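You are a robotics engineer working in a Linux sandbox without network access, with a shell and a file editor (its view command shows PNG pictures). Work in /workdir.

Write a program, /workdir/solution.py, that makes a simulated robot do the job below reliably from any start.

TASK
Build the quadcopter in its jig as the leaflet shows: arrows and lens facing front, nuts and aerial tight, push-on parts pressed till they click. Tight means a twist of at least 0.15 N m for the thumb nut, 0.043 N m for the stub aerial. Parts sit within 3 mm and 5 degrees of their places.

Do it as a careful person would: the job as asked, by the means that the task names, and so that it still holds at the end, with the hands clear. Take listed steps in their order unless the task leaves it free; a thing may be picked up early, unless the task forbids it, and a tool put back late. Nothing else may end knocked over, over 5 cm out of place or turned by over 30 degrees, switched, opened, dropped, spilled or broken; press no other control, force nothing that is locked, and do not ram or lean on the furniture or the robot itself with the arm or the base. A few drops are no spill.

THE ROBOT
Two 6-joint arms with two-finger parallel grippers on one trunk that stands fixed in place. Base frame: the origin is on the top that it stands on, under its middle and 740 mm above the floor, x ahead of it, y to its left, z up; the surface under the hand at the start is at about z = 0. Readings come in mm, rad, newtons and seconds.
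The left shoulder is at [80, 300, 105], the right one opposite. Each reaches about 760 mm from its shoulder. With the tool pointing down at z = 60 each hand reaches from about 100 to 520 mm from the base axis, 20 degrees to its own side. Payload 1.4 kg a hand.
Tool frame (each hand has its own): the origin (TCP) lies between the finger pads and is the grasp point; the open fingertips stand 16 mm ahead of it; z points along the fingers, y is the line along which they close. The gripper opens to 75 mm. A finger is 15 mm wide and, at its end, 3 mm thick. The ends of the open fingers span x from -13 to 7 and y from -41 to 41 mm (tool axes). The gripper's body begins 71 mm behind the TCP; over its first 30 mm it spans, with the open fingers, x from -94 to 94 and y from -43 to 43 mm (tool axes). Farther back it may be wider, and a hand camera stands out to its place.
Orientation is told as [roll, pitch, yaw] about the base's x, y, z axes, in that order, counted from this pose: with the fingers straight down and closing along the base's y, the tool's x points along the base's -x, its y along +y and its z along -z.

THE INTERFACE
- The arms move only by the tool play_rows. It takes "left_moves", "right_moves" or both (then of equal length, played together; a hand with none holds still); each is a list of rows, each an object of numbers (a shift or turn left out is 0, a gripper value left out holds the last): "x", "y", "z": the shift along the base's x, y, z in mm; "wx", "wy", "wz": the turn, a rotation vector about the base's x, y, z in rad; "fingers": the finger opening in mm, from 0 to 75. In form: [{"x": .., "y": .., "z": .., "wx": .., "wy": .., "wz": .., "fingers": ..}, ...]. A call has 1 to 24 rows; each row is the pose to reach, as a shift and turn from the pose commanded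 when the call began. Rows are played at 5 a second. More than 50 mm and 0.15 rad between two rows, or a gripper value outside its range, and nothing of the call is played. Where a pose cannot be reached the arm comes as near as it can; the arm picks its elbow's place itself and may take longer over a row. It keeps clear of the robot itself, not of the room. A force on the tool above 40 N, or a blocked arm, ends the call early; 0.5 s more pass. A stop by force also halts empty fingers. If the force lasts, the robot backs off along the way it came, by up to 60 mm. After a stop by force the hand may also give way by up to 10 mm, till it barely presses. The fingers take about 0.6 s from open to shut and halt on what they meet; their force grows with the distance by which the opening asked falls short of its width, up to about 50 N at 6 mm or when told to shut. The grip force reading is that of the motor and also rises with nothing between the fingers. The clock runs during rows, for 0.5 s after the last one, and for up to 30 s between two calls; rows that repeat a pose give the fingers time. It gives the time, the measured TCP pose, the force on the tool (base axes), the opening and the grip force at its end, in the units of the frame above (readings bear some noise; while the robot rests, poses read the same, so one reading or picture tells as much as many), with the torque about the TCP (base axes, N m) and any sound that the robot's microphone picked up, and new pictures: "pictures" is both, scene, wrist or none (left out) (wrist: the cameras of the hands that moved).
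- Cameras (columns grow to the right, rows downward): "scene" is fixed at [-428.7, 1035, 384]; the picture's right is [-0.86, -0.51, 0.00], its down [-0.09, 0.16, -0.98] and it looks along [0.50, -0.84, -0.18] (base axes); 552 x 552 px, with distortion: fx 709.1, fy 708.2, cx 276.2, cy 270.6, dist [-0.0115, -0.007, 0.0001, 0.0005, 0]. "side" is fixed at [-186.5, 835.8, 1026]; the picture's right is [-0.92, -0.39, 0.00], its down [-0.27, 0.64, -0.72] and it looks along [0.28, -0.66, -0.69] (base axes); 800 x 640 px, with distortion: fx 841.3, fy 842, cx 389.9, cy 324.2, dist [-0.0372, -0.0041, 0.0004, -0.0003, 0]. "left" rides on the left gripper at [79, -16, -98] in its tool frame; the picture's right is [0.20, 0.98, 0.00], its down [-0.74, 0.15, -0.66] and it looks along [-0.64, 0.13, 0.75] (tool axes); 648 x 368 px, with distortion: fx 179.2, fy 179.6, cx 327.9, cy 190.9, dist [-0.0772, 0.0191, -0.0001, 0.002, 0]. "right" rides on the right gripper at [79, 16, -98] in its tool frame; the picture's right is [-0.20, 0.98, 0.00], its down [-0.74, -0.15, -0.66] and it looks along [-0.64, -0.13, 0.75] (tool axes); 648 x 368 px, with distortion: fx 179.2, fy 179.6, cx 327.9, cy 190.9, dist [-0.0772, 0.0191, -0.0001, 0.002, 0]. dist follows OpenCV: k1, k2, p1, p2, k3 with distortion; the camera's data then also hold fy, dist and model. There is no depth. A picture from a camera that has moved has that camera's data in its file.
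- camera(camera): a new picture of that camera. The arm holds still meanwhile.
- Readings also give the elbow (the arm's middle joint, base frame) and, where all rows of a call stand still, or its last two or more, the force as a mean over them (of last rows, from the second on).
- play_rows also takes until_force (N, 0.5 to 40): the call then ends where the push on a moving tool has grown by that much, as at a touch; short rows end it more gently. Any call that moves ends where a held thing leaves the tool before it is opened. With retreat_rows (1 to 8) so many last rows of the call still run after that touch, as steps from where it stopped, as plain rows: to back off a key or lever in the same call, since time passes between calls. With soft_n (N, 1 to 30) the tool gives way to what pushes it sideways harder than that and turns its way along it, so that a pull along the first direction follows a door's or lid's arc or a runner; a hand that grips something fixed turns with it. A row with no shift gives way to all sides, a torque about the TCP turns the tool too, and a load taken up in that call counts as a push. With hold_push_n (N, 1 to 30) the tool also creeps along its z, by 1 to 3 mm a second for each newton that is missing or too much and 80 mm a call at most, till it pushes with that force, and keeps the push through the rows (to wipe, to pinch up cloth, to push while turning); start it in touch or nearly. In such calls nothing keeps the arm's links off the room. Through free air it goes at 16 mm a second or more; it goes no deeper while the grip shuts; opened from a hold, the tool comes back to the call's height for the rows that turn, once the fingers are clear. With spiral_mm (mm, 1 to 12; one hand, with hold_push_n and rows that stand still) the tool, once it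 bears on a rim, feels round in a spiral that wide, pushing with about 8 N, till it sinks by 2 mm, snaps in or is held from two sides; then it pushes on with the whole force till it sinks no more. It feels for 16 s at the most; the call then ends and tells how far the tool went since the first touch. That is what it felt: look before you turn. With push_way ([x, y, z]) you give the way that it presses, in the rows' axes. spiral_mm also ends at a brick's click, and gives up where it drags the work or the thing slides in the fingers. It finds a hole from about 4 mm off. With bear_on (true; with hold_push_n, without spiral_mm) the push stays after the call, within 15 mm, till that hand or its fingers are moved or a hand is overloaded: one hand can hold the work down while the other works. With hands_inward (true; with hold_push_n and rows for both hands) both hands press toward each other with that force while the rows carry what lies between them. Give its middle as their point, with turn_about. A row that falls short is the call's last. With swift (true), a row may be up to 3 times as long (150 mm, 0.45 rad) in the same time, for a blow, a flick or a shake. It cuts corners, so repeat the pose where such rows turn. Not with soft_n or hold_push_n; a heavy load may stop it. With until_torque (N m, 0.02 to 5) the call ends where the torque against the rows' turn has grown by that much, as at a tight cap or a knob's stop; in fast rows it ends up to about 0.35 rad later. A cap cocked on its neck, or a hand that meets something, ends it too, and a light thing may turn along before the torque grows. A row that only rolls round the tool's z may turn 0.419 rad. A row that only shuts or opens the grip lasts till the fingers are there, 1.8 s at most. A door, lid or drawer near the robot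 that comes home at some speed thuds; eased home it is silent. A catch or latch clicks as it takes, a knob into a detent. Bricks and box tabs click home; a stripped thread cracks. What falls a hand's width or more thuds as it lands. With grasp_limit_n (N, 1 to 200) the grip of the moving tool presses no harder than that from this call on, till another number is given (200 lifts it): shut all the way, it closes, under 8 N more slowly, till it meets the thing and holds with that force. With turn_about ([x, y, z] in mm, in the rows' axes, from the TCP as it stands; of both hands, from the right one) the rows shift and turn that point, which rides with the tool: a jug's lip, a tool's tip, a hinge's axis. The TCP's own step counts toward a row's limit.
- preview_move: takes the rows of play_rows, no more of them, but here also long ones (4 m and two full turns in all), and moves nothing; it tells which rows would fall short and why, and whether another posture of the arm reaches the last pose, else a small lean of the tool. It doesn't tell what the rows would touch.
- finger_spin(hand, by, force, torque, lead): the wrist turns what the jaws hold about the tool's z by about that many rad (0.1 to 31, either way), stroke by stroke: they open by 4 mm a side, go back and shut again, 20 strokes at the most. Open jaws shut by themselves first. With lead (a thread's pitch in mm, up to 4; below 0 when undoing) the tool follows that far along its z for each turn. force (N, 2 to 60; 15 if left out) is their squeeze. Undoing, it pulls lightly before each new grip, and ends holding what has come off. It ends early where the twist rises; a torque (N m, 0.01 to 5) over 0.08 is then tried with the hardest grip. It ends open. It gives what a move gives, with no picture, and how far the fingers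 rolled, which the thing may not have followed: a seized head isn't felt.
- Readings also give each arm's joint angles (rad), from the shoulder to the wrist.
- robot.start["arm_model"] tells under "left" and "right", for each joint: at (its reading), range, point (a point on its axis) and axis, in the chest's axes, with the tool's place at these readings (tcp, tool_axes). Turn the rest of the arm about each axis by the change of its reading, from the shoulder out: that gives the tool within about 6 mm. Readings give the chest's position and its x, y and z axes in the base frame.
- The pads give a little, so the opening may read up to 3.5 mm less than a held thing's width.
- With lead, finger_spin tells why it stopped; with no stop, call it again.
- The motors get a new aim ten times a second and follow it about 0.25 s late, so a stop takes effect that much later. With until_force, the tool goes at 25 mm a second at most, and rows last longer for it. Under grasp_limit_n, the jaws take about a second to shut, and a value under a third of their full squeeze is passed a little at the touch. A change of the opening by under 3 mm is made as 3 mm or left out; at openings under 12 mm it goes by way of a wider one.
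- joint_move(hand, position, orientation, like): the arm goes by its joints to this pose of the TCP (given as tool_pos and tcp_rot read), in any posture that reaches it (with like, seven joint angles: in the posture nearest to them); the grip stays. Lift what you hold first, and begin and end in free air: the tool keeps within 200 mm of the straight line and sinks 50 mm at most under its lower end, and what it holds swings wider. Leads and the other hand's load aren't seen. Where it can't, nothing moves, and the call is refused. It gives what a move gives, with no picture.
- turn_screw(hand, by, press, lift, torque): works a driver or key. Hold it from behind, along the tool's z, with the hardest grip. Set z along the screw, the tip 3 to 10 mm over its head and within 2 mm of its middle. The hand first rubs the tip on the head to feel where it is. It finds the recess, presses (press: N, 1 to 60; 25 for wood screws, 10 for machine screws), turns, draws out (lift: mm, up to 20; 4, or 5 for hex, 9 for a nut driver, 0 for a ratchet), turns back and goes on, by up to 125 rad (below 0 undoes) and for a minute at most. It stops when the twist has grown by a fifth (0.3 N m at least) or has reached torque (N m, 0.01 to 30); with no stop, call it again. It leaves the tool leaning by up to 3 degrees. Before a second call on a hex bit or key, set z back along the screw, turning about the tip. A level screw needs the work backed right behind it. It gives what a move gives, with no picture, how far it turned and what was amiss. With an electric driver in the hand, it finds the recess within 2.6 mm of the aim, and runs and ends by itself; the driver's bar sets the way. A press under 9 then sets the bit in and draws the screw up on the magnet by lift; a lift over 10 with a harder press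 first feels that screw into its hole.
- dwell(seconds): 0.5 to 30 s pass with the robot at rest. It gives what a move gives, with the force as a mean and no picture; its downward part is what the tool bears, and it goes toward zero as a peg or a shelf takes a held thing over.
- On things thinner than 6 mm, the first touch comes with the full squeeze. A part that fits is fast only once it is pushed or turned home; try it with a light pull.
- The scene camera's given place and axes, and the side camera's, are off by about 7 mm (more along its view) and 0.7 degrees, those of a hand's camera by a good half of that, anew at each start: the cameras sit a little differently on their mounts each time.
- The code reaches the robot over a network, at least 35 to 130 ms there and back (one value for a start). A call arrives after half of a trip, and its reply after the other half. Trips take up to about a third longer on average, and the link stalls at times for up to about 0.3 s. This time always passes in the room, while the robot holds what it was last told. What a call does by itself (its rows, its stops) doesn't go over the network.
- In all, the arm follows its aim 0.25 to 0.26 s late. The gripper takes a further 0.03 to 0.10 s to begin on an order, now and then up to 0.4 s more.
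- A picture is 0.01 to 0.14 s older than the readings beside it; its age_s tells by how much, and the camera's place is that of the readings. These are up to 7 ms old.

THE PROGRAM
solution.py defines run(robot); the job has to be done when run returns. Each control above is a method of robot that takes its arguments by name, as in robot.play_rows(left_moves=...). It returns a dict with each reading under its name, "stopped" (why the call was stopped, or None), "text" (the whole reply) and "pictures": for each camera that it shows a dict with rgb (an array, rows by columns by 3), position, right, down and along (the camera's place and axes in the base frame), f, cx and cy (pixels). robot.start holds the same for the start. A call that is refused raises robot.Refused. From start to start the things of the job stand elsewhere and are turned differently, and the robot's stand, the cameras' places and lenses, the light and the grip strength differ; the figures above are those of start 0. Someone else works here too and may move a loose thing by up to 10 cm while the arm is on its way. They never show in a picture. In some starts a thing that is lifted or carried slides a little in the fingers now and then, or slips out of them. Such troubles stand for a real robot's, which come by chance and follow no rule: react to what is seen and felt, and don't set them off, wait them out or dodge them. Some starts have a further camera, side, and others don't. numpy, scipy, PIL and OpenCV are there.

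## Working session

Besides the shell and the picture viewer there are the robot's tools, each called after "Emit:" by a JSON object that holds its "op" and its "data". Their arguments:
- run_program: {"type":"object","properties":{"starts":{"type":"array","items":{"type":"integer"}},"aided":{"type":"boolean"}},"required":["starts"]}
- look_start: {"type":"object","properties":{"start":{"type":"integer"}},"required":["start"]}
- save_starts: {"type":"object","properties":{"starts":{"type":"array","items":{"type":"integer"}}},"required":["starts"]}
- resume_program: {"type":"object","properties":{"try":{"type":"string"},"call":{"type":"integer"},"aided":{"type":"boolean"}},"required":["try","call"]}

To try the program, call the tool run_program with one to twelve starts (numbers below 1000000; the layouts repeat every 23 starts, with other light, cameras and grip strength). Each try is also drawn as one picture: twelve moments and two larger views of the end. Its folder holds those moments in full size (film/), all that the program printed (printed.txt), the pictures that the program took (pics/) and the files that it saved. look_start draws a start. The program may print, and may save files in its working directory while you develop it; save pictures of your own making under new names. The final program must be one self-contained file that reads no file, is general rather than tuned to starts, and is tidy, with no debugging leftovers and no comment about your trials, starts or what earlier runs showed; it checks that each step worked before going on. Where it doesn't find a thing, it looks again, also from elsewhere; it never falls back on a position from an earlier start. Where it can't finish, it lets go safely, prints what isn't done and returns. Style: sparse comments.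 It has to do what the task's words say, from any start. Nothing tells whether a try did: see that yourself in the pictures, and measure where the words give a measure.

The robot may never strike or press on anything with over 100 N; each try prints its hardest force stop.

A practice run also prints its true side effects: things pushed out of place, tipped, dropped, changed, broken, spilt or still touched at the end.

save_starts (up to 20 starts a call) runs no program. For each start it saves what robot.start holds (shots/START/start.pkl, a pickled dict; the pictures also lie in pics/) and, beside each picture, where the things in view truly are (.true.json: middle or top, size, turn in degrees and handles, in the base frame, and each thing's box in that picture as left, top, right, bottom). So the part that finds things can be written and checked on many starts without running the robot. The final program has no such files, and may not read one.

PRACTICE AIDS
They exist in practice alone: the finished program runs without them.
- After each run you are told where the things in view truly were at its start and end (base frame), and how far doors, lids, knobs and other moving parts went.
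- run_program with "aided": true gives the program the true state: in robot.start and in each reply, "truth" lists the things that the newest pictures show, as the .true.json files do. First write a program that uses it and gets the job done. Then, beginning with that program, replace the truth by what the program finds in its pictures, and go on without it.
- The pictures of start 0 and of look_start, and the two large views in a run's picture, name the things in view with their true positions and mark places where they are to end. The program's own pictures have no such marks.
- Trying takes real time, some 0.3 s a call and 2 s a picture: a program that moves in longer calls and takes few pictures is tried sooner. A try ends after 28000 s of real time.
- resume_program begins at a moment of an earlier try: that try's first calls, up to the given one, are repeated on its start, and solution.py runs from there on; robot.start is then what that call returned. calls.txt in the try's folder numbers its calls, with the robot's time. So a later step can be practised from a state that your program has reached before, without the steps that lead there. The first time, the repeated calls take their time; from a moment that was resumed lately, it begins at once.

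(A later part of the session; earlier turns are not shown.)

```bash
cd /workdir && cat src/l_fit.py src/m_job.py src/z_run.py
```

```text
# ---------------------------------------------------------------- fitting parts

Thread = collections.namedtuple('Thread', 'length pitch twist')
THREADS = {NUT: Thread(5.0, 0.8, 0.22), AERIAL: Thread(2.1, 0.7, 0.08)}
PROPS = (TEAL_PROP, ORANGE_PROP)
PUSHED = (CONTROLLER, DOME, NOSE, PUCK, *PROPS)
PLAY_IN_JIG = spread_of((0.7, 0.7, 0.05), (0.05, 0.05, 1.2))
PLAY_ON_STUDS = spread_of((1.8, 1.8, 0.1), (0.1, 0.1, 2))
TRIALS = [(0, 0), (0, 0), (0, 0), (1.5, 0), (-1.5, 0), (0, 1.5), (0, -1.5)]
STIRS = [(4, 2.5), (6, 3)]
BOXES = {BATTERY: (14.35, 28, 0), NOSE: (9.9, 10.95, 0)}
# How a box goes into its pocket: its lean, and its lowest corner's offset outwards and over the rim.
LEANING = [(0.25, -2, 3), (0.25, -2, -3.3), (0.25, 3.3, -3.3), (0, 3, -4.3)]
SLACK = 1.4


def arc(a, b, step):
    """Angles from a to b that slow down at the end."""
    shares = np.linspace(0, 1, int(abs(b - a) / step) + 2)[1:-1]
    return a + (b - a) * np.r_[shares, (shares[-1:] + 3) / 4, 1]


class Fitter(Handler):
    """Brings held parts to their seats.

    fast lists the parts that can no longer shift on the base plate; host is the one of them that is to carry the next.
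    sighted holds the last seen poses of the host, the base plate and the jig, as the hand reckons them.
    """

    def __init__(self, cell):
        super().__init__(cell)
        self.fast, self.host, self.frame, self.sighted = [], None, PLATE, []

    def aim_at(self, host, but=None):
        own = inv(self.cell.jig.T)
        solids = [s.moved(own @ part.T) for part in self.fast if part not in (host, but) for s in part.model.solids]
        self.host, self.frame = host, Model(PLATE.solids + solids, 1.5)

    def jig_scene(self, but=None):
        jig = self.cell.jig
        rest = [part for part in self.cell.standing(but)[1:] if part not in self.fast]
        return ([Body(self.host.model, self.host.T, PLAY_ON_STUDS)] if self.host else []) + [
            Body(self.frame, jig.T, PLAY_IN_JIG), Body(STAND, jig.T), *backdrop(rest, jig.T[:3, 3], 200)]

    def sight(self, hand):
        """The correction to the hand's own reckoning, from a look at the jig, and how far its load has slid."""
        view, scene = self.cell.look(hand), self.jig_scene()
        view.spread, expected = spread_of(1.5, 0.3), scene[0].T
        view.riders += [(hand.load.model, hand.grip)] if hand.load else []
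        fit([view], scene, (4, 2.5, 1.5))
        note('jig', view, scene[0], gap_between(view.T, hand.camera()), gap_between(scene[0].T, expected))
        view.spread, view.riders = None, view.riders[:1]
        self.sighted = [hand.camera() @ inv(view.T) @ body.T for body in scene[:3]]
        return expected @ inv(self.sighted[0]), self.check_grip(hand, view, scene) if hand.load else 0

    def height(self, hand, goal, bias):
        return self.held_at(hand, bias)[2, 3] - goal[2, 3]

    def stir(self, hand, aim, bias, reach, press):
        """Slides the held part round on what it has come to rest on, bearing down lightly, so that it drops in."""
        centre = self.tool_for(hand, shifted(aim, (self.height(hand, aim, bias) - press) * UP), bias)
        way = [reach * share * rz(k * PI / 4 + reach)[0] for k, share in enumerate(np.linspace(0.4, 1, 20))]
        hand.play(hand.readings(np.array([shifted(centre, shift) for shift in way])))
        note(' stirred', gap_between(self.held_at(hand, bias), aim), hand)

    def lean_in(self, hand, aim, bias, attempt):
        """Slides a box's lowest corner into that of its pocket and stands it up there, if there is room to lean it."""
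        kind, ways = hand.load.kind, []
        for out in np.c_[CORNERS, np.zeros(4)] if kind in BOXES else ():
            corner, axis = out * BOXES[kind], unit(np.cross(UP, out))
            tools = np.array([self.tool_for(hand, aim @ pose(corner + push * out + (ENTRY[kind] + z) * UP, rot(lean * axis))
                                            @ pose(-corner), bias) for lean, push, z in LEANING])
            q = hand.readings(tools)
            if hand.slack(q).min() > 0.02 and self.cell.heights.room(hand.side, hand.frames(q[1:3]), hand.gap, 0).min() > -0.2:
                ways.append(tools)
        if ways:
            above, *inside = sorted(ways, key=lambda tools: tools[0, 2, 2])[attempt % len(ways)]
            hand.line(above)
            hand.settle(above, 0.8, 2)
            for tool in inside:
                hand.line(tool, 2)
                note(' lean', gap_between(hand.tool(), tool), hand)
        return bool(ways)

    def lower(self, hand, aim, bias, low, high):
        """Lowers the held part towards low, and tells whether it has got under high without slipping off sideways."""
        for stirring in (None, *STIRS):
            if stirring:
                self.stir(hand, aim, bias, *stirring)
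            hand.line(self.tool_for(hand, shifted(aim, low * UP), bias), 2)
            note('lowered', gap_between(self.held_at(hand, bias), aim), hand, said(hand))
            if self.height(hand, aim, bias) < high:
                return norm((self.held_at(hand, bias) - aim)[:2, 3]) < 3.6
        return False

    def entries(self, hand, goal, fussy):
        """Sets the held part onto what guides it, time after time; yields whenever it seems to have gone on."""
        kind = hand.load.kind
        entry, rest = ENTRY[kind], THREADS[kind].length if kind in THREADS else 1.2 * (kind in PUSHED)
        stages = [(entry - 5.5, entry - 2.5)] * (entry - rest > 6) + [(rest - 3, min(rest + 2.2, (rest + entry) / 2 - 0.2))]
        self.cell.travel(hand, hand.readings(self.tool_for(hand, shifted(goal, (entry + 9) * UP))))
        (bias, slid), misjudged = self.sight(hand), np.zeros(3)
        for attempt, trial in enumerate(TRIALS):
            if slid > 2.5 and fussy:
                raise Fault(f'the {kind.name} has slid in the fingers')
            aim = shifted(goal, np.r_[trial, 0])
            above = shifted(aim, (entry + 2.5) * UP)
            hand.line(self.tool_for(hand, above, bias))
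            hand.settle(self.tool_for(hand, above, bias), 1.2, 1)
            bias, slid = self.sight(hand)
            bias = shifted(bias, -misjudged)
            if not self.lean_in(hand, aim, bias, attempt):
                hand.settle(self.tool_for(hand, above, bias), 0.5, 4)
                note('lined up', gap_between(self.held_at(hand, bias), goal), misjudged)
            went_on = all(self.lower(hand, aim, bias, *stage) for stage in stages)
            # A part that comes to rest on top of its pins shows how the camera has misjudged the depth.
            off, ray = (self.held_at(hand, bias) - aim)[:3, 3], (goal - hand.camera())[:3, 3]
            if kind in (CONTROLLER, *PROPS) and 2.2 < off[2] < entry + 1.5 and norm(off[:2]) < 4.6:
                misjudged += 0.7 * (off[2] - entry + 1.5) * ray / ray[2]
            if went_on:
                yield bias, attempt
            hand.line(shifted(hand.tool(), (entry + 2.5 - self.height(hand, goal, bias)) * UP), 4)

    def push(self, hand, forces):
        """Pushes straight down, ever harder, till it clicks or the fingers slide."""
        start, sunk = hand.tool(), 0
        for force in forces:
            if self.clicked(hand) or sunk > 3.5 + 0.15 * force:
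                break
            sunk = start[2, 3] - hand.bear_down(shifted(start, -sunk * UP), force)
            note(' push', force, 'sunk %.1f' % sunk, gap_between(hand.tool(), start), hand, said(hand))
        hand.bear_down(shifted(start, -np.clip(sunk, 0, 1.5) * UP), 0.5)
        return self.clicked(hand)

    def clicked(self, hand):
        return any('snap' in sound or 'click' in sound for sound in hand.sounds)

    def press_from_above(self, hand, part):
        """Presses with the fingertips on a part that stands in its place."""
        gap = 7 * (part.kind in PROPS)
        top = part.model.corners[:, 2].max() - 0.3 * gap
        tools = np.array([pose((top + 6 * abs(np.sin(tilt))) * UP, rz(turn) @ ry(tilt) @ DOWN) @ pose(-FINGER_END * UP)
                          for tilt in np.arange(-3, 4) * 0.15 for turn in np.arange(24) * PI / 12])
        cost = Planner(self.cell, part, part.T).costs(hand, part.T[None], tools, gap, 60, 14)[:, 0]
        tool = part.T @ tools[(cost + np.nan_to_num(abs(hand.readings(part.T @ tools) - hand.q)).max(1)).argmin()]
        self.cell.travel(hand, hand.readings(shifted(tool, 14 * UP)))
        hand.fingers(gap)
        tool = inv(self.sight(hand)[0]) @ tool
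        hand.line(shifted(tool, 4 * UP))
        hand.settle(shifted(tool, 4 * UP))
        hand.line(shifted(tool, -2 * UP), 2)
        self.push(hand, (9, 16, 21, 25, 29, 33))
        hand.rise(HOVER)
        return self.clicked(hand)

    def turning(self, hand, kind, seat, seated):
        """The postures, by clockwise angle and height, that turn a part on its stud, and the angles' free range.

        seat and seated are the poses of the part and the tool at the thread's end, as the hand reckons them.
        """
        def postures(angles, heights):
            return hand.readings(np.array([pose(seat[:3, 3] + z * UP, rz(-a)) @ pose(-seat[:3, 3]) @ seated
                                           for a, z in np.broadcast(angles, heights)]))

        angles = np.arange(-4.2, 4.21, 0.1)
        q = postures(angles, 0)
        free = hand.slack(q) > 0.035
        free[free] = self.cell.heights.room(hand.side, hand.frames(q[free]), opening(HOLDS[kind][0], True), -1) > -0.2
        return (postures, angles[~free & (angles < -0.25)].max(initial=-4.2) + 0.1,
                angles[~free & (angles > 0.25)].min(initial=4.2) - 0.1)

    def screw(self, hand, kind, seat, seated, length):
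        """Runs a part down so much of its thread, stroke by stroke, till the twist has risen twice at the same spot."""
        thread, width, wide = THREADS[kind], HOLDS[kind][0].width, opening(HOLDS[kind][0], True) - 1
        postures, first, last = self.turning(hand, kind, seat, seated)
        home, whole = 2 * PI / thread.pitch * np.array([length, thread.length])
        angle, turned, rises, tight = 0, 0, 0, False
        while not tight and turned < 2 * whole and hand.gap > width - 6:
            near = rises or turned + last - angle > home - 2
            way = arc(angle, last, 0.09 if near else 0.24)
            heights = np.maximum(length - (turned + way - angle) * thread.pitch / 2 / PI, 0) - 2 * (turned < 5)
            rose = hand.play(postures(way, heights), swift=not near, until_torque=thread.twist * (1 if near else 1.5))
            reached = wrap(heading(seated) - heading(hand.tool()) - (angle + last) / 2) + (angle + last) / 2
            rises = (rises + 1 if reached - angle < 0.6 else 1) if rose else 0
            note(' stroke', 'turned %.2f' % (turned + reached - angle), hand, hand.reply[hand.side + '_torque'], said(hand)[:70])
            if rose and reached < last - 0.1:
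                way = arc(reached, min(reached + 0.3, last), 0.06)
                hand.play(postures(way, heights[0]))
                reached = way[-1]
                note(' stroke', 'on', hand, hand.reply[hand.side + '_torque'], said(hand)[:70])
            turned += reached - angle
            tight = rises > (1 if turned >= 0.9 * home else 5)
            if not tight:
                angle = max(first, reached - 1.3) if rose else first
                back = postures(np.r_[[reached] * 2, arc(reached, angle, 0.24), [angle] * 4], max(heights[-1], 0))
                hand.play(back, {0: wide, len(back) - 3: 0}, swift=True)
        hand.fingers(wide)
        hand.rise(HOVER)
        return tight

    def reach_round(self, hand, hold, T, grasp):
        """Brings the open fingers down round a fitted part, and returns its pose as the hand reckons it."""
        self.cell.travel(hand, hand.readings(shifted(T @ grasp, HOVER * UP)))
        hand.fingers(opening(hold, True))
        T = inv(self.sight(hand)[0]) @ T
        self.descend(hand, T @ grasp)
        return T

    def reach_round_thread(self, hand, part):
        hold, plan = HOLDS[part.kind][0], Planner(self.cell, part, part.T)
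        grasp = grasps(part.kind, 0, hold)
        cost = plan.onward(hand, hold, grasp, 0)
        g, k = np.unravel_index(cost.argmin(), cost.shape)
        seat = self.reach_round(hand, hold, plan.places[k], grasp[g])
        return seat, seat @ grasp[g]

    def screw_again(self, hand, part):
        poses = self.reach_round_thread(hand, part)
        hand.fingers(0)
        return self.screw(hand, part.kind, *poses, 0)

    def slacken(self, hand, nut):
        postures, first, last = self.turning(hand, NUT, *self.reach_round_thread(hand, nut))
        start = np.clip(first + SLACK, 0, last)
        ahead = np.r_[arc(0, start, 0.12), [start] * 4]
        hand.play(postures(np.r_[ahead, arc(start, max(start - SLACK, first), 0.12)], 0), {len(ahead) - 3: 0})
        hand.fingers(opening(HOLDS[NUT][0], True))
        hand.rise(HOVER)

    def straighten(self, arm, seat, plate_in_jig):
        """Swings a loose motor arm to its seat on the base plate, and on to where that is with the plate as given."""
        hold, plan = HOLDS[ARM][-1], Planner(self.cell, arm, arm.T)
        grasp = grasps(ARM, 0, hold)
        cost = np.array([plan.costs(hand, arm.T[None], grasp, opening(hold, True), 30)[:, 0] for hand in self.cell.hands])
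        h, g = np.unravel_index(cost.argmin(), cost.shape)
        if np.isfinite(cost[h, g]):
            hand = self.cell.hands[h]
            self.aim_at(arm)
            self.reach_round(hand, hold, arm.T, grasp[g])
            hand.fingers(0)
            _, plate, jig = self.sighted
            for T in (plate, jig @ plate_in_jig):
                hand.settle(T @ seat @ grasp[g], 0.4)
                note(' straightened', gap_between(hand.tool(), T @ seat @ grasp[g]), hand, gap_between(inv(jig) @ plate, plate_in_jig))
            hand.fingers(opening(hold, True))
            hand.rise(HOVER)
            arm.T = self.cell.jig.T @ seat

    def fit_part(self, leg, fussy):
        """Fits the held part, and tells whether it has been felt or heard to go home."""
        hand, goal, part = leg.hand, leg.target, leg.hand.load
        hand.sounds = []
        for bias, attempt in self.entries(hand, goal, fussy):
            if part.kind in THREADS:
                seated = self.tool_for(hand, goal, bias)
                self.leave(hand, goal, 0, 'fitted')
                return self.screw(hand, part.kind, inv(bias) @ goal, seated, THREADS[part.kind].length)
            home = part.kind not in PUSHED or self.push(hand, (8, 13, 17, 20, 23))
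            if home or self.height(hand, goal, bias) < 1 + attempt / 4:
                self.let_go(hand, opening(leg.hold, False), goal, 0, 'fitted')
                return home or self.clicked(hand)
        raise Fault(f'the {part.kind.name} does not go into its place')

    def seen_in_place(self, view, part):
        seen, scene = Part(part.kind, part.T), self.jig_scene(part)
        seen.spread, view.spread = spread_of((1.5, 1.5, 1.5), (1, 1, 2)), spread_of(1.5, 0.3)
        fit([view], [*scene, seen], (4, 2.5, 1.5))
        judge(view, seen, scene)
        note('fitted', view, seen, gap_between(seen.T, scene[0].T @ inv(self.host.T if self.host else self.cell.jig.T) @ part.T))
        return seen.shown > 0.15 and seen.extent > 40 and seen.support + max(seen.match, 0) > 0.3

    def stays_in_place(self, hand, part):
        """Looks whether a part sits where it was left. It counts as lost only once it has been found elsewhere."""
        cell, views = self.cell, []
        for slant in (None, 0.2, 0.65):
            view = cell.look(hand) if slant is None else cell.look_at(hand, part.middle(), 190, slant)
            if view and self.seen_in_place(view, part):
                return True
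            views += filter(None, [view])
        cell.find_again([part], views)
        cell.parts = [other for other in cell.parts if not (other.perched and norm(other.middle() - part.middle()) < 4)]
        if cell.missing(part.kind):
            cell.parts.append(part)
            cell.remap()
        return part in cell.parts

    def swung_arms(self, views, scene):
        """The motor arms, each swung round its stud as suits the views best."""
        tries = []
        for swing in np.arange(-3, 4) * 2 * DEG:
            tries.append([])
            for seat in ARM_SEATS:
                T = scene[0].T @ seat @ pose((-STUD_TO_MOTOR, 0, 0), rz(swing)) @ pose((STUD_TO_MOTOR, 0, 0))
                way = 2 * DEG * np.r_[STUD_TO_MOTOR * T[:3, 1], UP]
                tries[-1].append(Body(ARM.model, T, spread_of((0.7, 0.7, 0.1), (0.1, 0.1, 0.4)) + np.outer(way, way)))
            fit(views, tries[-1] + [Body(body.model, body.T, tracked=False) for body in scene], (3, 2, 1.5))
        return [max(arms, key=lambda arm: arm.support) for arms in zip(*tries)]

    def measure(self, parts, hand):
        """Finds how the arms and the board truly sit on the base plate, and tells how that lies in the jig."""
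        cell, jig = self.cell, self.cell.jig.T
        views = list(filter(None, (cell.look_at(hand, jig[:3, 3] + DECK * UP, 190, slant) for slant in (0.1, 0.65))))
        scene = [Body(self.frame, jig, PLAY_IN_JIG), Body(STAND, jig), Body(BOARD.model, parts[4].T, PLAY_ON_STUDS)]
        for view in views:
            view.spread = spread_of(1.5, 0.3)
        fit(views, scene + [Body(ARM.model, arm.T, tracked=False) for arm in parts[:4]], (5, 3, 2, 1.5))
        for view in views:
            view.spread = None
        for part, body in zip(parts, self.swung_arms(views, scene) + scene[2:]):
            T = jig @ inv(scene[0].T) @ body.T
            note('measured', part.kind.name, body, gap_between(T, part.T))
            part.T = T
        cell.remap()
        return inv(jig) @ scene[0].T


# ---------------------------------------------------------------- the job

class Job(Fitter):
    def __init__(self, cell):
        super().__init__(cell)
        self.done, self.doubts = [], []

    def goal(self, step):
        if step.host is None or step.host >= len(self.done):
            return self.cell.jig.T @ step.seat
        return self.done[step.host].T @ inv(STEPS[step.host].seat) @ step.seat

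    def loose(self, kind):
        return [part for part in self.cell.parts if part.kind is kind and part.state == 'loose']

    def choose(self, step, daring):
        """The loose part that is easiest to bring to the step's seat, and its first leg."""
        for attempt in range(3):
            if attempt or not self.loose(step.kind):
                self.cell.find_again(self.loose(step.kind), [], step.kind)
            plans = [Planner(self.cell, part, self.goal(step)) for part in self.loose(step.kind)]
            for plan in sorted(plans, key=lambda plan: 0 if plan.part.perched else getattr(plan.best_leg(), 'cost', np.inf)):
                leg = plan.next_leg(daring)
                if leg:
                    return plan.part, leg
            for hand in self.cell.hands:
                hand.failed = []
        raise GiveUp(f'no {step.kind.name} is {"within reach" if plans else "to be found"}')

    def recover(self, leg, goal):
        """Gets the hand clear and empty after a fault."""
        for _ in range(3):
            try:
                self.back_off(leg.hand)
                if leg.hand.load:
                    self.put_down(leg._replace(last=True), goal)
                return
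            except Fault as fault:
                print(f'While recovering: {fault}.')
        if leg.hand.load:
            raise GiveUp(f'the {leg.hand.load.kind.name} could not be put down')

    def secure(self, hand, part):
        """Gets a part that stands in its place tight or clicked in."""
        for _ in range(3):
            with self.attempt():
                if self.screw_again(hand, part) if part.kind in THREADS else self.clicked(hand) or self.press_from_above(hand, part):
                    return True
        return False

    def doubt(self, part):
        self.doubts.append(f'the {part.kind.name} {"has not come tight" if part.kind in THREADS else "has not clicked"}')

    def do_step(self, step):
        faults, moves, refits, goal = 0, 0, 0, self.goal(step)
        self.aim_at(None if step.host is None or step.kind is DOME else self.done[step.host])  # the dome hides its host
        for legs in range(16):
            (part, leg), home = self.choose(step, min(legs, 6)), step.kind not in (*PUSHED, *THREADS)
            note('==', step.kind.name, part.middle()[:2].round(), leg.hand.side, 'last' if leg.last else 'via', 'cost %.1f pen %.1f' % (leg.cost, leg.hold.penalty), 'tilt %.0f/%.0f' % tuple(np.arccos(min(1, -(T @ leg.grasp)[2, 2])) / DEG for T in (leg.source, leg.target)), 't', max(h.reply['time_s'] for h in self.cell.hands))
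            try:
                self.take(part, leg, fussy=moves < 2)
                if leg.last:
                    home = self.fit_part(leg, fussy=faults < 2)
                else:
                    self.put_down(leg, goal)
            except Fault as fault:
                print(f'Trying again: {fault}.')
                if isinstance(fault, Moved):
                    moves += 1
                else:
                    faults += 1
                    leg.hand.failed.append(leg.hand.readings((leg.source if part.state == 'loose' else leg.target) @ leg.grasp))
                self.recover(leg, goal)
            if part.state == 'fitted' and self.stays_in_place(leg.hand, part):
                if home or self.secure(leg.hand, part):
                    return part
                if part.kind in THREADS or refits == 2:
                    self.doubt(part)
                    return part
                print(f'Trying again: the {part.kind.name} has not clicked.')
                part.state, part.perched, refits = 'loose', True, refits + 1
        raise GiveUp(f'the {step.kind.name} could not be fitted')

    @contextlib.contextmanager
    def attempt(self):
        try:
            yield
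        except Fault as fault:
            print(f'Trying again: {fault}.')
            self.cell.hand_out().failed.append(self.cell.hand_out().q)
            self.back_off(self.cell.hand_out())

    def true_up(self, hand, nut):
        """The arms creep round while the first nut is run down, and it then clamps all four: sets them straight.

        Tightening turns the base plate to the end of its play in the jig, so the arms are set to suit both.
        """
        arms = self.done[:4]
        for allowed in (1.6, 2, 2.3, 2.6):
            self.aim_at(None)
            midway = nudged(np.eye(4), gap_between(self.measure(self.done[:5], hand), np.eye(4)) / 2)
            off = [norm((arm.T - self.cell.jig.T @ inv(midway) @ seat)[:2, 3]) for arm, seat in zip(arms, ARM_SEATS)]
            note('askew', np.round(off, 1), np.round([apply(inv(self.cell.jig.T @ seat), arm.T[:3, 3])[1] for arm, seat in zip(arms, ARM_SEATS)], 1), gap_between(midway, np.eye(4)))
            if max(off) < allowed:
                return
            with self.attempt():
                self.slacken(hand, nut)
                for arm, seat in zip(arms, ARM_SEATS):
                    with self.attempt():
                        self.straighten(arm, seat, midway)
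            self.aim_at(None)
            if not self.secure(hand, nut):
                self.doubt(nut)

    def clear_round_jig(self):
        """Moves away the parts that the growing quadcopter would put out of reach."""
        cell = self.cell
        for part in [part for part in cell.parts if abs(part.middle() - cell.jig.T[:3, 3]).max() < 190]:
            number = max(k for k, step in enumerate(STEPS) if step.kind is part.kind)
            goal, to_come = self.goal(STEPS[number]), [Body(step.kind.model, self.goal(step)) for step in STEPS[:number]]
            later = Planner(cell, part, goal, to_come).first_leg()
            if number > 4 and (later is None or later.cost > 22):
                leg = Planner(cell, part, goal).first_leg(aside=True)
                note('clearing', part.kind.name, part.middle().round(), later and later.cost, leg and leg.cost)
                if leg:
                    try:
                        self.take(part, leg)
                        self.put_down(leg, goal)
                    except Fault:
                        self.recover(leg, goal)

    def build(self):
        if not self.done:
            self.clear_round_jig()
        for step in STEPS[len(self.done):]:
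            part = self.do_step(step)
            self.done.append(part)
            for hand in self.cell.hands:
                hand.failed = []
            if len(self.done) == CLAMPED:
                self.true_up(self.cell.hand_out(), part)
            elif len(self.done) == BOLTED:
                self.measure(self.done[:5], self.cell.hand_out())
                self.fast += self.done
            elif len(self.done) > BOLTED:
                self.fast.append(part)
            checkpoint(self)  # DEV

    def look_over(self):
        """Notes the parts that no picture of the finished quadcopter shows in their places."""
        cell, unseen = self.cell, [part for part in self.done if part.kind is not CONTROLLER]
        for hand, slant in itertools.product((cell.hand_out(), cell.other(cell.hand_out())), (0.1, 0.6)):
            view = unseen and cell.look_at(hand, cell.jig.T[:3, 3] + DECK * UP, 210, slant)
            for part in list(unseen) if view else ():
                self.aim_at(None, part)
                if self.seen_in_place(view, part):
                    unseen.remove(part)
        self.doubts += [f'the {part.kind.name} cannot be seen in its place' for part in unseen]

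    def finish(self):
        """Leaves the hands empty and clear of the work."""
        for hand in self.cell.hands:
            with contextlib.suppress(Fault, GiveUp):
                if hand.load:
                    kind = hand.load.kind
                    self.recover(Leg(0, hand, hand.hold, None, None, None, 0, True), self.goal(next(s for s in STEPS if s.kind is kind)))
        for hand, _ in itertools.product(self.cell.hands, range(3)):
            with contextlib.suppress(Fault):
                if abs(hand.q - PARKED).max() > 0.15:
                    self.back_off(hand)
                    self.cell.park(hand)


def run(robot):
    job = Job(Cell(robot))
    try:
        job.cell.take_stock()
        job.build()
        job.look_over()
    except (Fault, GiveUp) as trouble:
        print(f'Stopping: {trouble}.')
    finally:
        job.finish()
    to_do = [f'{step.kind.name} (not fitted)' for step in STEPS[len(job.done):]]
    print('Not done: ' + '; '.join(job.doubts + to_do) + '.' if job.doubts or to_do else 'The quadcopter is built.')
```

```bash
cd /workdir && cat dev/common.py dev/full.py dev/lib.py /tmp/t5.py /tmp/s.sh /tmp/mk2.sh; cat src/c_models.py
```

```text
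import pickle,time,os,sys,traceback,types,glob,resource
np.set_printoptions(precision=2,suppress=True,linewidth=170)
SOL=types.ModuleType('sol'); sys.modules['sol']=SOL
for _n,_v in list(globals().items()):
    if isinstance(_v,type) and _v.__module__==__name__ or _n in ('Hold','Leg','Step','Thread'): _v.__module__='sol'; setattr(SOL,_n,_v)
SHARED={k.name:k for k in KINDS+[JIG]}; SHARED.update({'m '+k.name:k.model for k in KINDS+[JIG]}); SHARED.update(plate=PLATE,stand=STAND); NAME={id(k.model):k.name for k in KINDS+[JIG]}; NAME.update({id(PLATE):'plate',id(STAND):'stand'})
class TimeUp(BaseException): pass
class Counted:
    cap=1e9
    def __init__(s,robot,n=0): s.robot,s.n,s.start,s.Refused=robot,n,robot.start,robot.Refused; s.t=robot.start.get('time_s',0)
    def __getattr__(s,name):
        def call(**k):
            if s.t>s.cap: s.cap=1e9; raise TimeUp()
            r=getattr(s.robot,name)(**k); s.n+=1; s.t=r.get('time_s',s.t); return r
        return call
def save_state(c,robot,tag):
    class P(pickle.Pickler):
        def persistent_id(s,o):
            if o is robot: return 'robot'
            if isinstance(o,Heights) or o is c.top or any(o is h.reply for h in c.hands): return 'none'
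            if isinstance(o,(Kind,Model)):
                for n,v in SHARED.items():
                    if v is o: return n
    with open('ck_%d_%s.pkl'%(robot.n,tag),'wb') as f: P(f).dump(c)
def load_state(path,robot):
    class U(pickle.Unpickler):
        def persistent_load(s,n): return robot if n=='robot' else None if n=='none' else SHARED[n]
    c=U(open(path,'rb')).load(); c.lay_ground()
    for h in c.hands:
        for k,v in dict(failed=[],sounds=[],hold=None).items(): h.__dict__.setdefault(k,v)
    if robot:
        for h in c.hands: h.read(robot.start)
    return c
def resume(robot,folder,n):
    robot=Counted(robot,n); return load_state(glob.glob('/workdir/runs/%s/ck_%d_*.pkl'%(folder,n))[0],robot),robot
def slim(v):
    d={k:x for k,x in v.__dict__.items() if k not in ('exposure','riders','free')}
    d['gain'],d['light']=v.exposure.gain,np.float16(v.exposure.light[::2,::2]); return d
def put(name,x):
    if not os.environ.get('NOPUT'):
        with open(name,'ab') as f: pickle.dump(x,f)
def get_all(name):
    out=[]
    with open(name,'rb') as f:
        while True:
            try: out.append(pickle.load(f))
            except Exception: return out[0] if len(out)==1 and isinstance(out[0],list) else out
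def dump_views(views):
    for v in views: put('views.pkl',slim(v))
NOTES=[0]; CURRENT=[None,None]
def note(tag,*a):
    out=[tag]
    hs=[x for x in a if isinstance(x,Hand)]
    if hs and CURRENT[0] and tag.strip() in ('lowered','stroke','push','stirred') and 'truth' in hs[0].reply: a=a+('TRUE',tr(hs[0],CURRENT[0],CURRENT[1]))
    for x in a:
        if isinstance(x,View):
            put('notes.pkl',(tag,slim(x),[(NAME.get(id(b.model),'plate'),b.T) for b in a if isinstance(b,Body)])); out.append('#%d'%NOTES[0]); NOTES[0]+=1
        elif isinstance(x,Body): out.append('sup %.2f ext %d'%(x.support,x.extent)+(' match %.2f shown %.2f'%(x.match,x.shown) if hasattr(x,'match') else ''))
        elif isinstance(x,Hand): out.append('gap %.1f F %s'%(x.gap,x.force.round(1)))
        elif isinstance(x,np.ndarray) and x.shape==(6,) and abs(x[3:]).max()<0.2 and (x<0).any(): out.append(str(np.r_[x[:3],x[3:]/DEG].round(1)))
        else: out.append(str(x))
    print(*out)
def best_leg(c,kind,goal):
    plans=[Planner(c,p,goal) for p in c.parts if p.kind is kind and p.state=='loose']
    for P in sorted(plans,key=lambda P:getattr(P.best_leg(),'cost',99)):
        leg=P.first_leg()
        if leg: break
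    return leg,P.part
def said(h):
    t=h.reply['text'].split('\n'); return ' | '.join(l for l in t if not l.startswith(('left_','right_','chest','time_s','left joints','right joints')))
def quiet(): sys.stdout=open('log.txt','w',1)
_play=Hand.play
def _logged(self,aims,fingers=None,look=False,**how):
    a0,q0,r=self.aim,self.q,'raised'
    try: r=_play(self,aims,fingers,look,**how); return r
    finally:
        R=self.reply
        put('plays.pkl',dict(side=self.side,a0=a0,q0=q0,aims=np.array(aims),q=self.q,how=how,stopped=r,force=self.force,torque=np.array(R[self.side+'_torque']),t=R['time_s'],n=getattr(self.robot,'n',0),said=said(self),fingers=fingers,gap=self.gap))
Hand.play=_logged
_picture=Hand.picture
def _pic(self):
    v=_picture(self); v.call=getattr(self.robot,'n',0); v.hash=int(v.exposure.raw[::3,::3].sum()); return v
Hand.picture=_pic
def tr(h,name,near):
    L=[t for t in h.reply.get('truth',[]) if name in t['name']]
    L.sort(key=lambda t:norm(np.array(t['centre'][:2])-near[:2]))
    return [L[0][k] for k in ('centre','yaw','tilt')] if L else None
def jac(side,q):
    fr=links(side,q); T=fr[-1]@FLANGE; ax=joint_axes(fr)
    return np.c_[np.cross(ax,T[:3,3]-fr[:,:3,3])/1000,ax]
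def rss(): return resource.getrusage(resource.RUSAGE_SELF).ru_maxrss//1024
def checkpoint(job):
    c=job.cell; r=c.hands[0].robot; c.dev=(job.done,job.fast,job.doubts); save_state(c,r,'s%d'%len(job.done)); print('## step',len(job.done),'call',r.n,'t %.0f cpu %.0f rss %d'%(r.t,time.process_time(),rss()))
def job_of(c):
    job=Job(c)
    if isinstance(getattr(c,'dev',None),tuple) and len(c.dev)>=2:
        job.done,job.fast=c.dev[0],c.dev[1] or []
        if len(c.dev)>2: job.doubts=c.dev[2]
    return job
_fit_part=Fitter.fit_part
def _fp(self,leg,fussy):
    CURRENT[:]=leg.hand.load.kind.name,leg.target[:3,3]; print('goal',leg.target[:3,3].round(1)); return _fit_part(self,leg,fussy)
Fitter.fit_part=_fp
def dump_perch(cell,kind,views,point):
    put('perch.pkl',dict(kind=kind.name,views=[dict(slim(v),free_bits=np.packbits(v.free)) for v in views],point=point,jig=cell.jig.T,known=[(p.kind.name,p.T) for p in cell.standing()[1:]],t=cell.hands[0].robot.t,truth=[h.reply.get('truth') for h in cell.hands]))
_do_step=Job.do_step
def _ds(self,step):
    try: return _do_step(self,step)
    except GiveUp as e:
        print('!!!! GIVEUP',e)
        if any(h.load for h in self.cell.hands) or len(self.done)<5 or 'MOCK' in os.environ: raise
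        return Part(step.kind,self.goal(step))
Job.do_step=_ds
def finish_run(job):
    try:
        if job.cell.jig is None:
            job.cell.take_stock(); print('missing',[k.name for k in KINDS if job.cell.missing(k)]); checkpoint(job)
        job.build(); job.look_over()
        print('ALL DONE',job.doubts)
    except BaseException: traceback.print_exc(file=sys.stdout)
    try: job.finish()
    except BaseException: traceback.print_exc(file=sys.stdout)
    print('END t %.0f cpu %.0f rss %d'%(job.cell.hands[0].robot.t,time.process_time(),rss()))
def run(robot):
    quiet(); robot=Counted(robot); robot.cap=3800
    finish_run(Job(Cell(robot)))
import glob as _g, os as _os
for f in sorted(_g.glob(_os.environ.get('SRC','/workdir/src')+'/[a-y]_*.py'))+['/workdir/dev/tools.py','/workdir/dev/plot.py']: exec(compile(open(f).read(),f,'exec'))
def toolT(e,h): return pose(e[h+'_tool_pos'],Rotation.from_euler('xyz',e[h+'_tcp_rot']).as_matrix()@DOWN)
class NoRobot:
    start=pickle.load(open('/workdir/shots/0/start.pkl','rb'))
def truth(s):
    th={}
    for f in glob.glob(f'/workdir/shots/{s%23}/pics/*.true.json'):
        for x in json.load(open(f))['things']: th[(x['name'],tuple(x['centre']))]=x
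    return list(th.values())
def load_layout(s):
    D=pickle.load(open(f'/workdir/dev/layout{s}.pkl','rb')); c=Cell(NoRobot()); c.cal.errors=D['errors']; c.jig=Body(JIG.model,D['jig'])
    c.table,c.table_turn,c.leaflet=D['table']; c.measured=c.surveyed=True
    K={k.name:k for k in KINDS}; c.parts=[Part(K[n],T,r) for n,r,T in D['parts']]
    for h in c.hands: h.q=h.aim=PARKED
    c.lay_ground(); return c
exec(compile(open('/workdir/dev/common.py').read(),'common','exec'))
_os.environ['NOPUT']='1'
def load_ck(folder,n): return load_state(glob.glob('/workdir/runs/%s/ck_%s*.pkl'%(folder,'%d_'%n if isinstance(n,int) else '*_'+n))[0],None)
def find_pic(folder,d):
    fs=[f for f in sorted(glob.glob('/workdir/runs/%s/pics/*_%s.png'%(folder,d['side'])),key=lambda f:abs(int(os.path.basename(f).split('_')[0])-1.3*d['call']))]
    for f in fs:
        if f not in HASH: HASH[f]=int(cv2.imread(f)[::3,::3].sum())
        if HASH[f]==d['hash']: return cv2.imread(f)[...,::-1].copy()
HASH={}
def view_of(d,folder):
    v=object.__new__(View); d=dict({'gap':75},**d); v.riders=[]
    if 'raw' in d: v.exposure=Exposure(np.uint8(d.pop('raw')))
    else: v.exposure=Exposure(find_pic(folder,d),d.pop('gain'),d.pop('light'))
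    v.__dict__.update(d); v.riders=[(gripper_model(round(v.gap)),inv(MOUNT[v.side]))]; return v
class load_notes:
    def __init__(s,folder): s.folder=folder; s.L=get_all('/workdir/runs/%s/notes.pkl'%folder)
    def __len__(s): return len(s.L)
    def __getitem__(s,k): tag,d,b=s.L[k]; return tag,view_of(d,s.folder),b
def load_views(folder): return [view_of(d,folder) for d in get_all('/workdir/runs/%s/views.pkl'%folder)]
exec(open('dev/meas.py').read().split("if __name__")[0])
folder='045_start98'; cell=load_ck(folder,'s0')
P=get_all('runs/%s/plays.pkl'%folder)
calls=[p['n'] for p in P if p['n']>78 and len(p['aims'])==1 and not p['fingers']][:5]
print(calls); views=views_at(folder,cell,calls); print([v.file for v in views])
cell.parts=[p for p in cell.parts if not (p.kind is ARM and norm(p.middle()[:2]-[430,187])<5)]
near=np.array([406,188,0.]); t=time.time()
F=perches(views,ARM,cell.standing(),cell.heights_without(None),near,90); print(time.time()-t)
for s,T in F[:25]: print('%.3f'%s,apply(T,ARM.middle).round(),'head %.0f'%(heading(T)/DEG),T[2,:3])
ims=[]
for v in views:
    b=Body(ARM.model,F[0][1]); e=Edges(v,[b]+backdrop(cell.standing(),near)); e.seen=e.uv; e.score=np.ones(len(e.uv)); e.miss=0*e.score
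    c=v.project(apply(b.T,ARM.middle)).astype(int); c=np.clip(c,[90,70],v.size-[90,70]); box_=(c[0]-90,c[1]-70,c[0]+90,c[1]+70)
    ims+=[draw(v,None,2,box_),draw(v,e,2,box_)]
montage(ims,4)
#!/bin/bash
for f in /workdir/runs/$1_*/log.txt; do echo "--- $(basename $(dirname $f)) $(grep -c '^== ' $f) legs"; grep '^\(Trying\|While\|!!!!\|ALL\|END\|missing\|clearing\|CLICK\|sol\.\|[A-Za-z]*Error\|Stopping\|Not done\|The quad\)' $f | cut -c1-130 | uniq -c | head -${N:-14}; done
#!/bin/bash
cd /workdir; export MOCK=1
(timeout 570 python -u dev/mock.py $1 $2 $3 > /tmp/m1.txt 2>&1 & timeout 570 python -u dev/mock.py $4 $5 $6 > /tmp/m2.txt 2>&1; wait)
for f in /tmp/m1.txt /tmp/m2.txt; do echo "--- $f"; grep -v '^\(jig\|held\|hover\|closed\|lined\|lowered\| stroke\|goal\|fitted\|down\|left\|measured\| push\|##\|Trying\|==\|rss\)' $f | cut -c1-150 | uniq -c | head -${N:-30}; done


# ---------------------------------------------------------------- the things, in mm, as they sit in the finished quadcopter

GREY, BLACK, STEEL, WHITE = (178, 175, 170), (62, 62, 64), (190, 190, 190), (205, 205, 208)
MOSS, BRASS, HOLE, COAL = (68, 84, 74), (170, 135, 60), (25, 25, 28), (52, 52, 56)
RED, SAGE, COPPER, GREEN = (175, 52, 47), (85, 105, 97), (120, 75, 45), (55, 97, 70)
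BLUE, YELLOW, SLATE = (48, 76, 135), (205, 155, 58), (88, 91, 99)
TEAL, ORANGE = (46, 135, 153), (215, 95, 42)
DECK, STUD, MAST, STUD_TO_MOTOR = 30.0, 33.9, 59.8, 65.05
CORNERS = [(1, 1), (1, -1), (-1, -1), (-1, 1)]


def rounded(x, y, z, r, colour):
    cuts = [(0, r, r), (r, 0, r), (r, r, 0), (0.42 * r,) * 3, (0.3 * r, 0.3 * r, r), (0.3 * r, r, 0.3 * r),
            (r, 0.3 * r, 0.3 * r)]
    return Solid([p for a, b, c in cuts for p in itertools.product((a - x, x - a), (b - y, y - b), (c, z - c))], colour)


def rim(x, y, wall, z, colour):
    inner = (x[0] + wall, x[1] - wall)
    return [box((x[0], inner[0]), (-y, y), z, colour), box((inner[1], x[1]), (-y, y), z, colour),
            box(inner, (-y, wall - y), z, colour), box(inner, (y - wall, y), z, colour)]


def arrow(base, tip, width, z):
    return slab([(base, -width), (base, width), (tip, 0)], (z, z + 0.2), WHITE)


def plate_solids():
    z = (DECK - 3, DECK)
    solids = [box((-43.5, 43.5), (-43.5, 43.5), z, BLACK), arrow(6.9, -9.5, 7.7, DECK),
              box((-77.3, -43.5), (-15.7, 15.7), z, BLACK), box((43.5, 89.2), (-32.2, 32.2), z, BLACK),
              box((-11.75, 11.75), (-69.4, -43.5), z, BLACK), box((-11.75, 11.75), (43.5, 69.4), z, BLACK),
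              rod(4.6, (DECK, 36.4), BRASS, (0, -MAST)), rod(2.7, (36.4, 42.2), BRASS, (0, -MAST)),
              rod(2.9, (DECK, 40), STEEL, (0, MAST))]
    solids += rim((-76.1, -49.3), 14.38, 3, (DECK, 35.2), YELLOW) + rim((50.5, 87.15), 31.57, 2.9, (DECK, 37.9), MOSS)
    for a, b in CORNERS:
        solids += [rod(2.25, (DECK, 50.8), STEEL, (STUD * a, STUD * b)), rod(1.46, (DECK, 34.7), STEEL, (20.9 * a, 20.9 * b))]
    return solids


def stand_solids():
    solids = [box((-97, 97), (-97, 97), (0, 8), GREY)]
    for a, b in CORNERS:
        solids += [rod(10.7, (8, DECK), GREY, (79.7 * a, 79.7 * b)), rod(10, (8, 12), HOLE, (STUD * a, STUD * b), 0.3),
                   rod(5.4, (12, DECK - 3), HOLE, (STUD * a, STUD * b), 0.3)]
    return solids


def finger_solids(gap):
    solids = []
    for s in (-1, 1):
        tip = [(6.2, 0.2, 15.8), (6.2, 2.8, 15.8), (-5.8, 0.2, 15.8), (-5.8, 2.8, 15.8)]
        knee = [(6.3, 0.2, -11.4), (6.3, 7.6, -11.4), (-27, 0.2, -11.4), (-27, 3, -11.4)]
        root = [(6.1, 0.2, -44.7), (6.1, 21.6, -44.7), (-43, 0.2, -27), (-63, 0.2, -42), (-63, 15, -42)]
        solids += [Solid([(x, s * (gap / 2 + y), z) for x, y, z in piece], BLACK) for piece in (tip + knee, knee + root)]
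        solids.append(box((-94, 9), (s * (gap / 2 + 0.2), s * (gap / 2 + 30)), (-70, -42.5), BLACK, 0))
    return solids + [box((-94, 12), (-50, 50), (-160, -62), BLACK, 0)]


@functools.lru_cache(64)
def gripper_model(gap):
    return Model(finger_solids(gap), 1.5)


def arm_solids():
    wires = [box((-50, -11), (y - 0.9, y + 0.9), (4.2, 5), colour, 0.2)
             for y, colour in ((1.9, (160, 135, 65)), (0, COAL), (-1.9, (140, 68, 58)))]
    return [box((-89.2, -8), (-8.1, 8.1), (0, 4.2), SAGE), rod(12.4, (0, 4.21), SAGE), rod(10, (4.2, 8.5), COPPER),
            lathe([(11.7, 8.5), (11.7, 18.6), (7.7, 20.8)], COAL), rod(1.66, (20.8, 27.8), STEEL),
            spot(2.94, 4.2, HOLE, (-STUD_TO_MOTOR, 0)), spot(2.37, 4.2, HOLE, (-83.44, 0))] + wires


def board_solids():
    solids = [box((-43, 43), (-43, 43), (0, 2.5), GREEN), box((-13.5, 13.5), (-13.5, 13.5), (2.5, 13.2), (150, 150, 153)),
              arrow(-30.3, -41.9, 5.4, 2.5), box((32, 41), (-9.1, 9.1), (2.5, 4), YELLOW)]
    for s in (-1, 1):
        solids += [rod(1.66, (13.2, 18.8), BRASS, (0, 10 * s))] + [spot(3, 2.5, HOLE, (x, 34 * s)) for x in (-34, 34)]
        solids += [box((x - 3.07, x + 3.07), (29.4 * s, 37.4 * s), (2.5, 3), COAL) for x in (-12, 0, 12)]
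    return solids


def controller_solids():
    return [box((-16, 16), (-16, 16), (0, 8.55), BLUE), arrow(-0.3, -12.2, 5.6, 8.55),
            box((6.1, 13.85), (-5.9, 5.9), (8.55, 9.4), COAL)] + [spot(2.2, 8.55, HOLE, (0, y)) for y in (-10, 10)]


def propeller_solids(colour, twist):
    a = np.arange(24) * PI / 12
    outline = np.c_[21.2 * np.cos(a), 7.55 * np.sin(a), 0 * a]
    blade = Solid(np.vstack([outline, 0.7 * outline[::2] + 0.8 * UP, 0.7 * outline[::2] - 0.8 * UP]), colour)
    return [lathe([(6, 0), (6, 13), (0.8, 17)], colour)] + [
        blade.moved(pose(R=rz(turn)) @ pose((22.7, 0, 4.6), rx(twist))) for turn in (0, PI)]


class Kind:
    """A kind of part. fold counts the turns about z after which it looks the same; 0 is for round things."""

    def __init__(self, name, solids, key, fold=1, count=1, lies=False):
        self.name, self.model, self.key, self.fold, self.count = name, Model(solids, 1.5), key, fold, count
        hulls = [ConvexHull(s.points) for s in solids]
        self.middle = np.average(self.model.centres, 0, [h.volume for h in hulls])
        keyed = (self.model.colours == key).all(1)
        self.key_middle = self.model.centres[keyed].mean(0)
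        self.key_area = sum(h.area / 4 for h, k in zip(hulls, keyed) if k)
        self.radius = norm(self.model.corners - self.middle).max()
        self.skin = skin(solids, 7)
        self.rests = self.stable_poses()
        self.usual = [k for k, T in enumerate(self.rests) if k == 0 or lies and abs(T[2, 2]) < 0.5]

    def stable_poses(self):
        """The ways it can lie on a table, upright first, with its middle over the origin."""
        hull, ups = ConvexHull(self.model.corners), [UP]
        heights = -hull.equations @ np.r_[self.middle, 1]
        for k in np.argsort(heights):
            up = -hull.equations[k, :3]
            if (hull.equations @ np.r_[self.middle - up * heights[k], 1]).max() < 1e-3:
                up = up if self.fold else np.array([np.hypot(*up[:2]), 0, up[2]])
                twins = [up, up * [-1, -1, 1]] if self.fold == 2 else [up]
                if max(u @ t for u in ups for t in twins) < 0.85:
                    ups.append(up)
        poses = []
        for up in ups:
            R = rot(unit(np.cross(up, UP) + [0, 1e-7, 0]) * np.arccos(np.clip(up[2], -1, 1)))
            poses.append(pose([*(-R @ self.middle)[:2], -(self.model.corners @ R[2]).min()], R))
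        return poses


PLATE, STAND = Model(plate_solids(), 1.5), Model(stand_solids(), 1.5)
JIG = Kind('jig', stand_solids() + plate_solids(), YELLOW)
ARM = Kind('motor arm', arm_solids(), COAL, count=4)
BOARD = Kind('power board', board_solids(), GREEN)
NUT = Kind('thumb nut', [rod(6.7, (0, 9.5), RED), rod(12.5, (9.5, 19), RED), spot(2.5, 19, HOLE), spot(2.5, 0.06, HOLE)],
           RED, 0, 4)
CONTROLLER = Kind('flight controller', controller_solids(), BLUE)
DOME = Kind('dome cover', [lathe([(27.5, 0), (27.5, 25.6), (24, 33.9), (14, 38.5), (4, 40)], YELLOW)], YELLOW, 0)
BATTERY = Kind('battery', [rounded(14.35, 28, 25.5, 2.5, SLATE), box((-14.6, 14.6), (-8.8, 8.8), (5, 25.7), YELLOW)],
               YELLOW, 2)
NOSE = Kind('nose camera', [rounded(9.9, 10.95, 24, 1.5, WHITE),
                            rod(6.75, (9.9, 16.9), COAL).moved(pose((0, 0, 15.2), ry(-PI / 2)))], WHITE)
PUCK = Kind('positioning puck', [rod(8.65, (0, 12.2), COAL), rod(6.6, (12.2, 24), COAL),
                                 lathe([(12.1, 24), (12.9, 25), (12.9, 32), (10.9, 34)], WHITE)], WHITE, 0, lies=True)
AERIAL = Kind('stub aerial', [rod(7.14, (0, 9.2), BRASS), lathe([(6.92, 9.2), (6.12, 40.5), (4.3, 42)], COAL),
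                              spot(3.1, 0.05, HOLE)], COAL, 0, lies=True)
TEAL_PROP = Kind('teal propeller', propeller_solids(TEAL, 0.3), TEAL, 2, 2)
ORANGE_PROP = Kind('orange propeller', propeller_solids(ORANGE, -0.3), ORANGE, 2, 2)
KINDS = [BOARD, DOME, BATTERY, TEAL_PROP, ORANGE_PROP, CONTROLLER, NUT, PUCK, NOSE, ARM, AERIAL]
```

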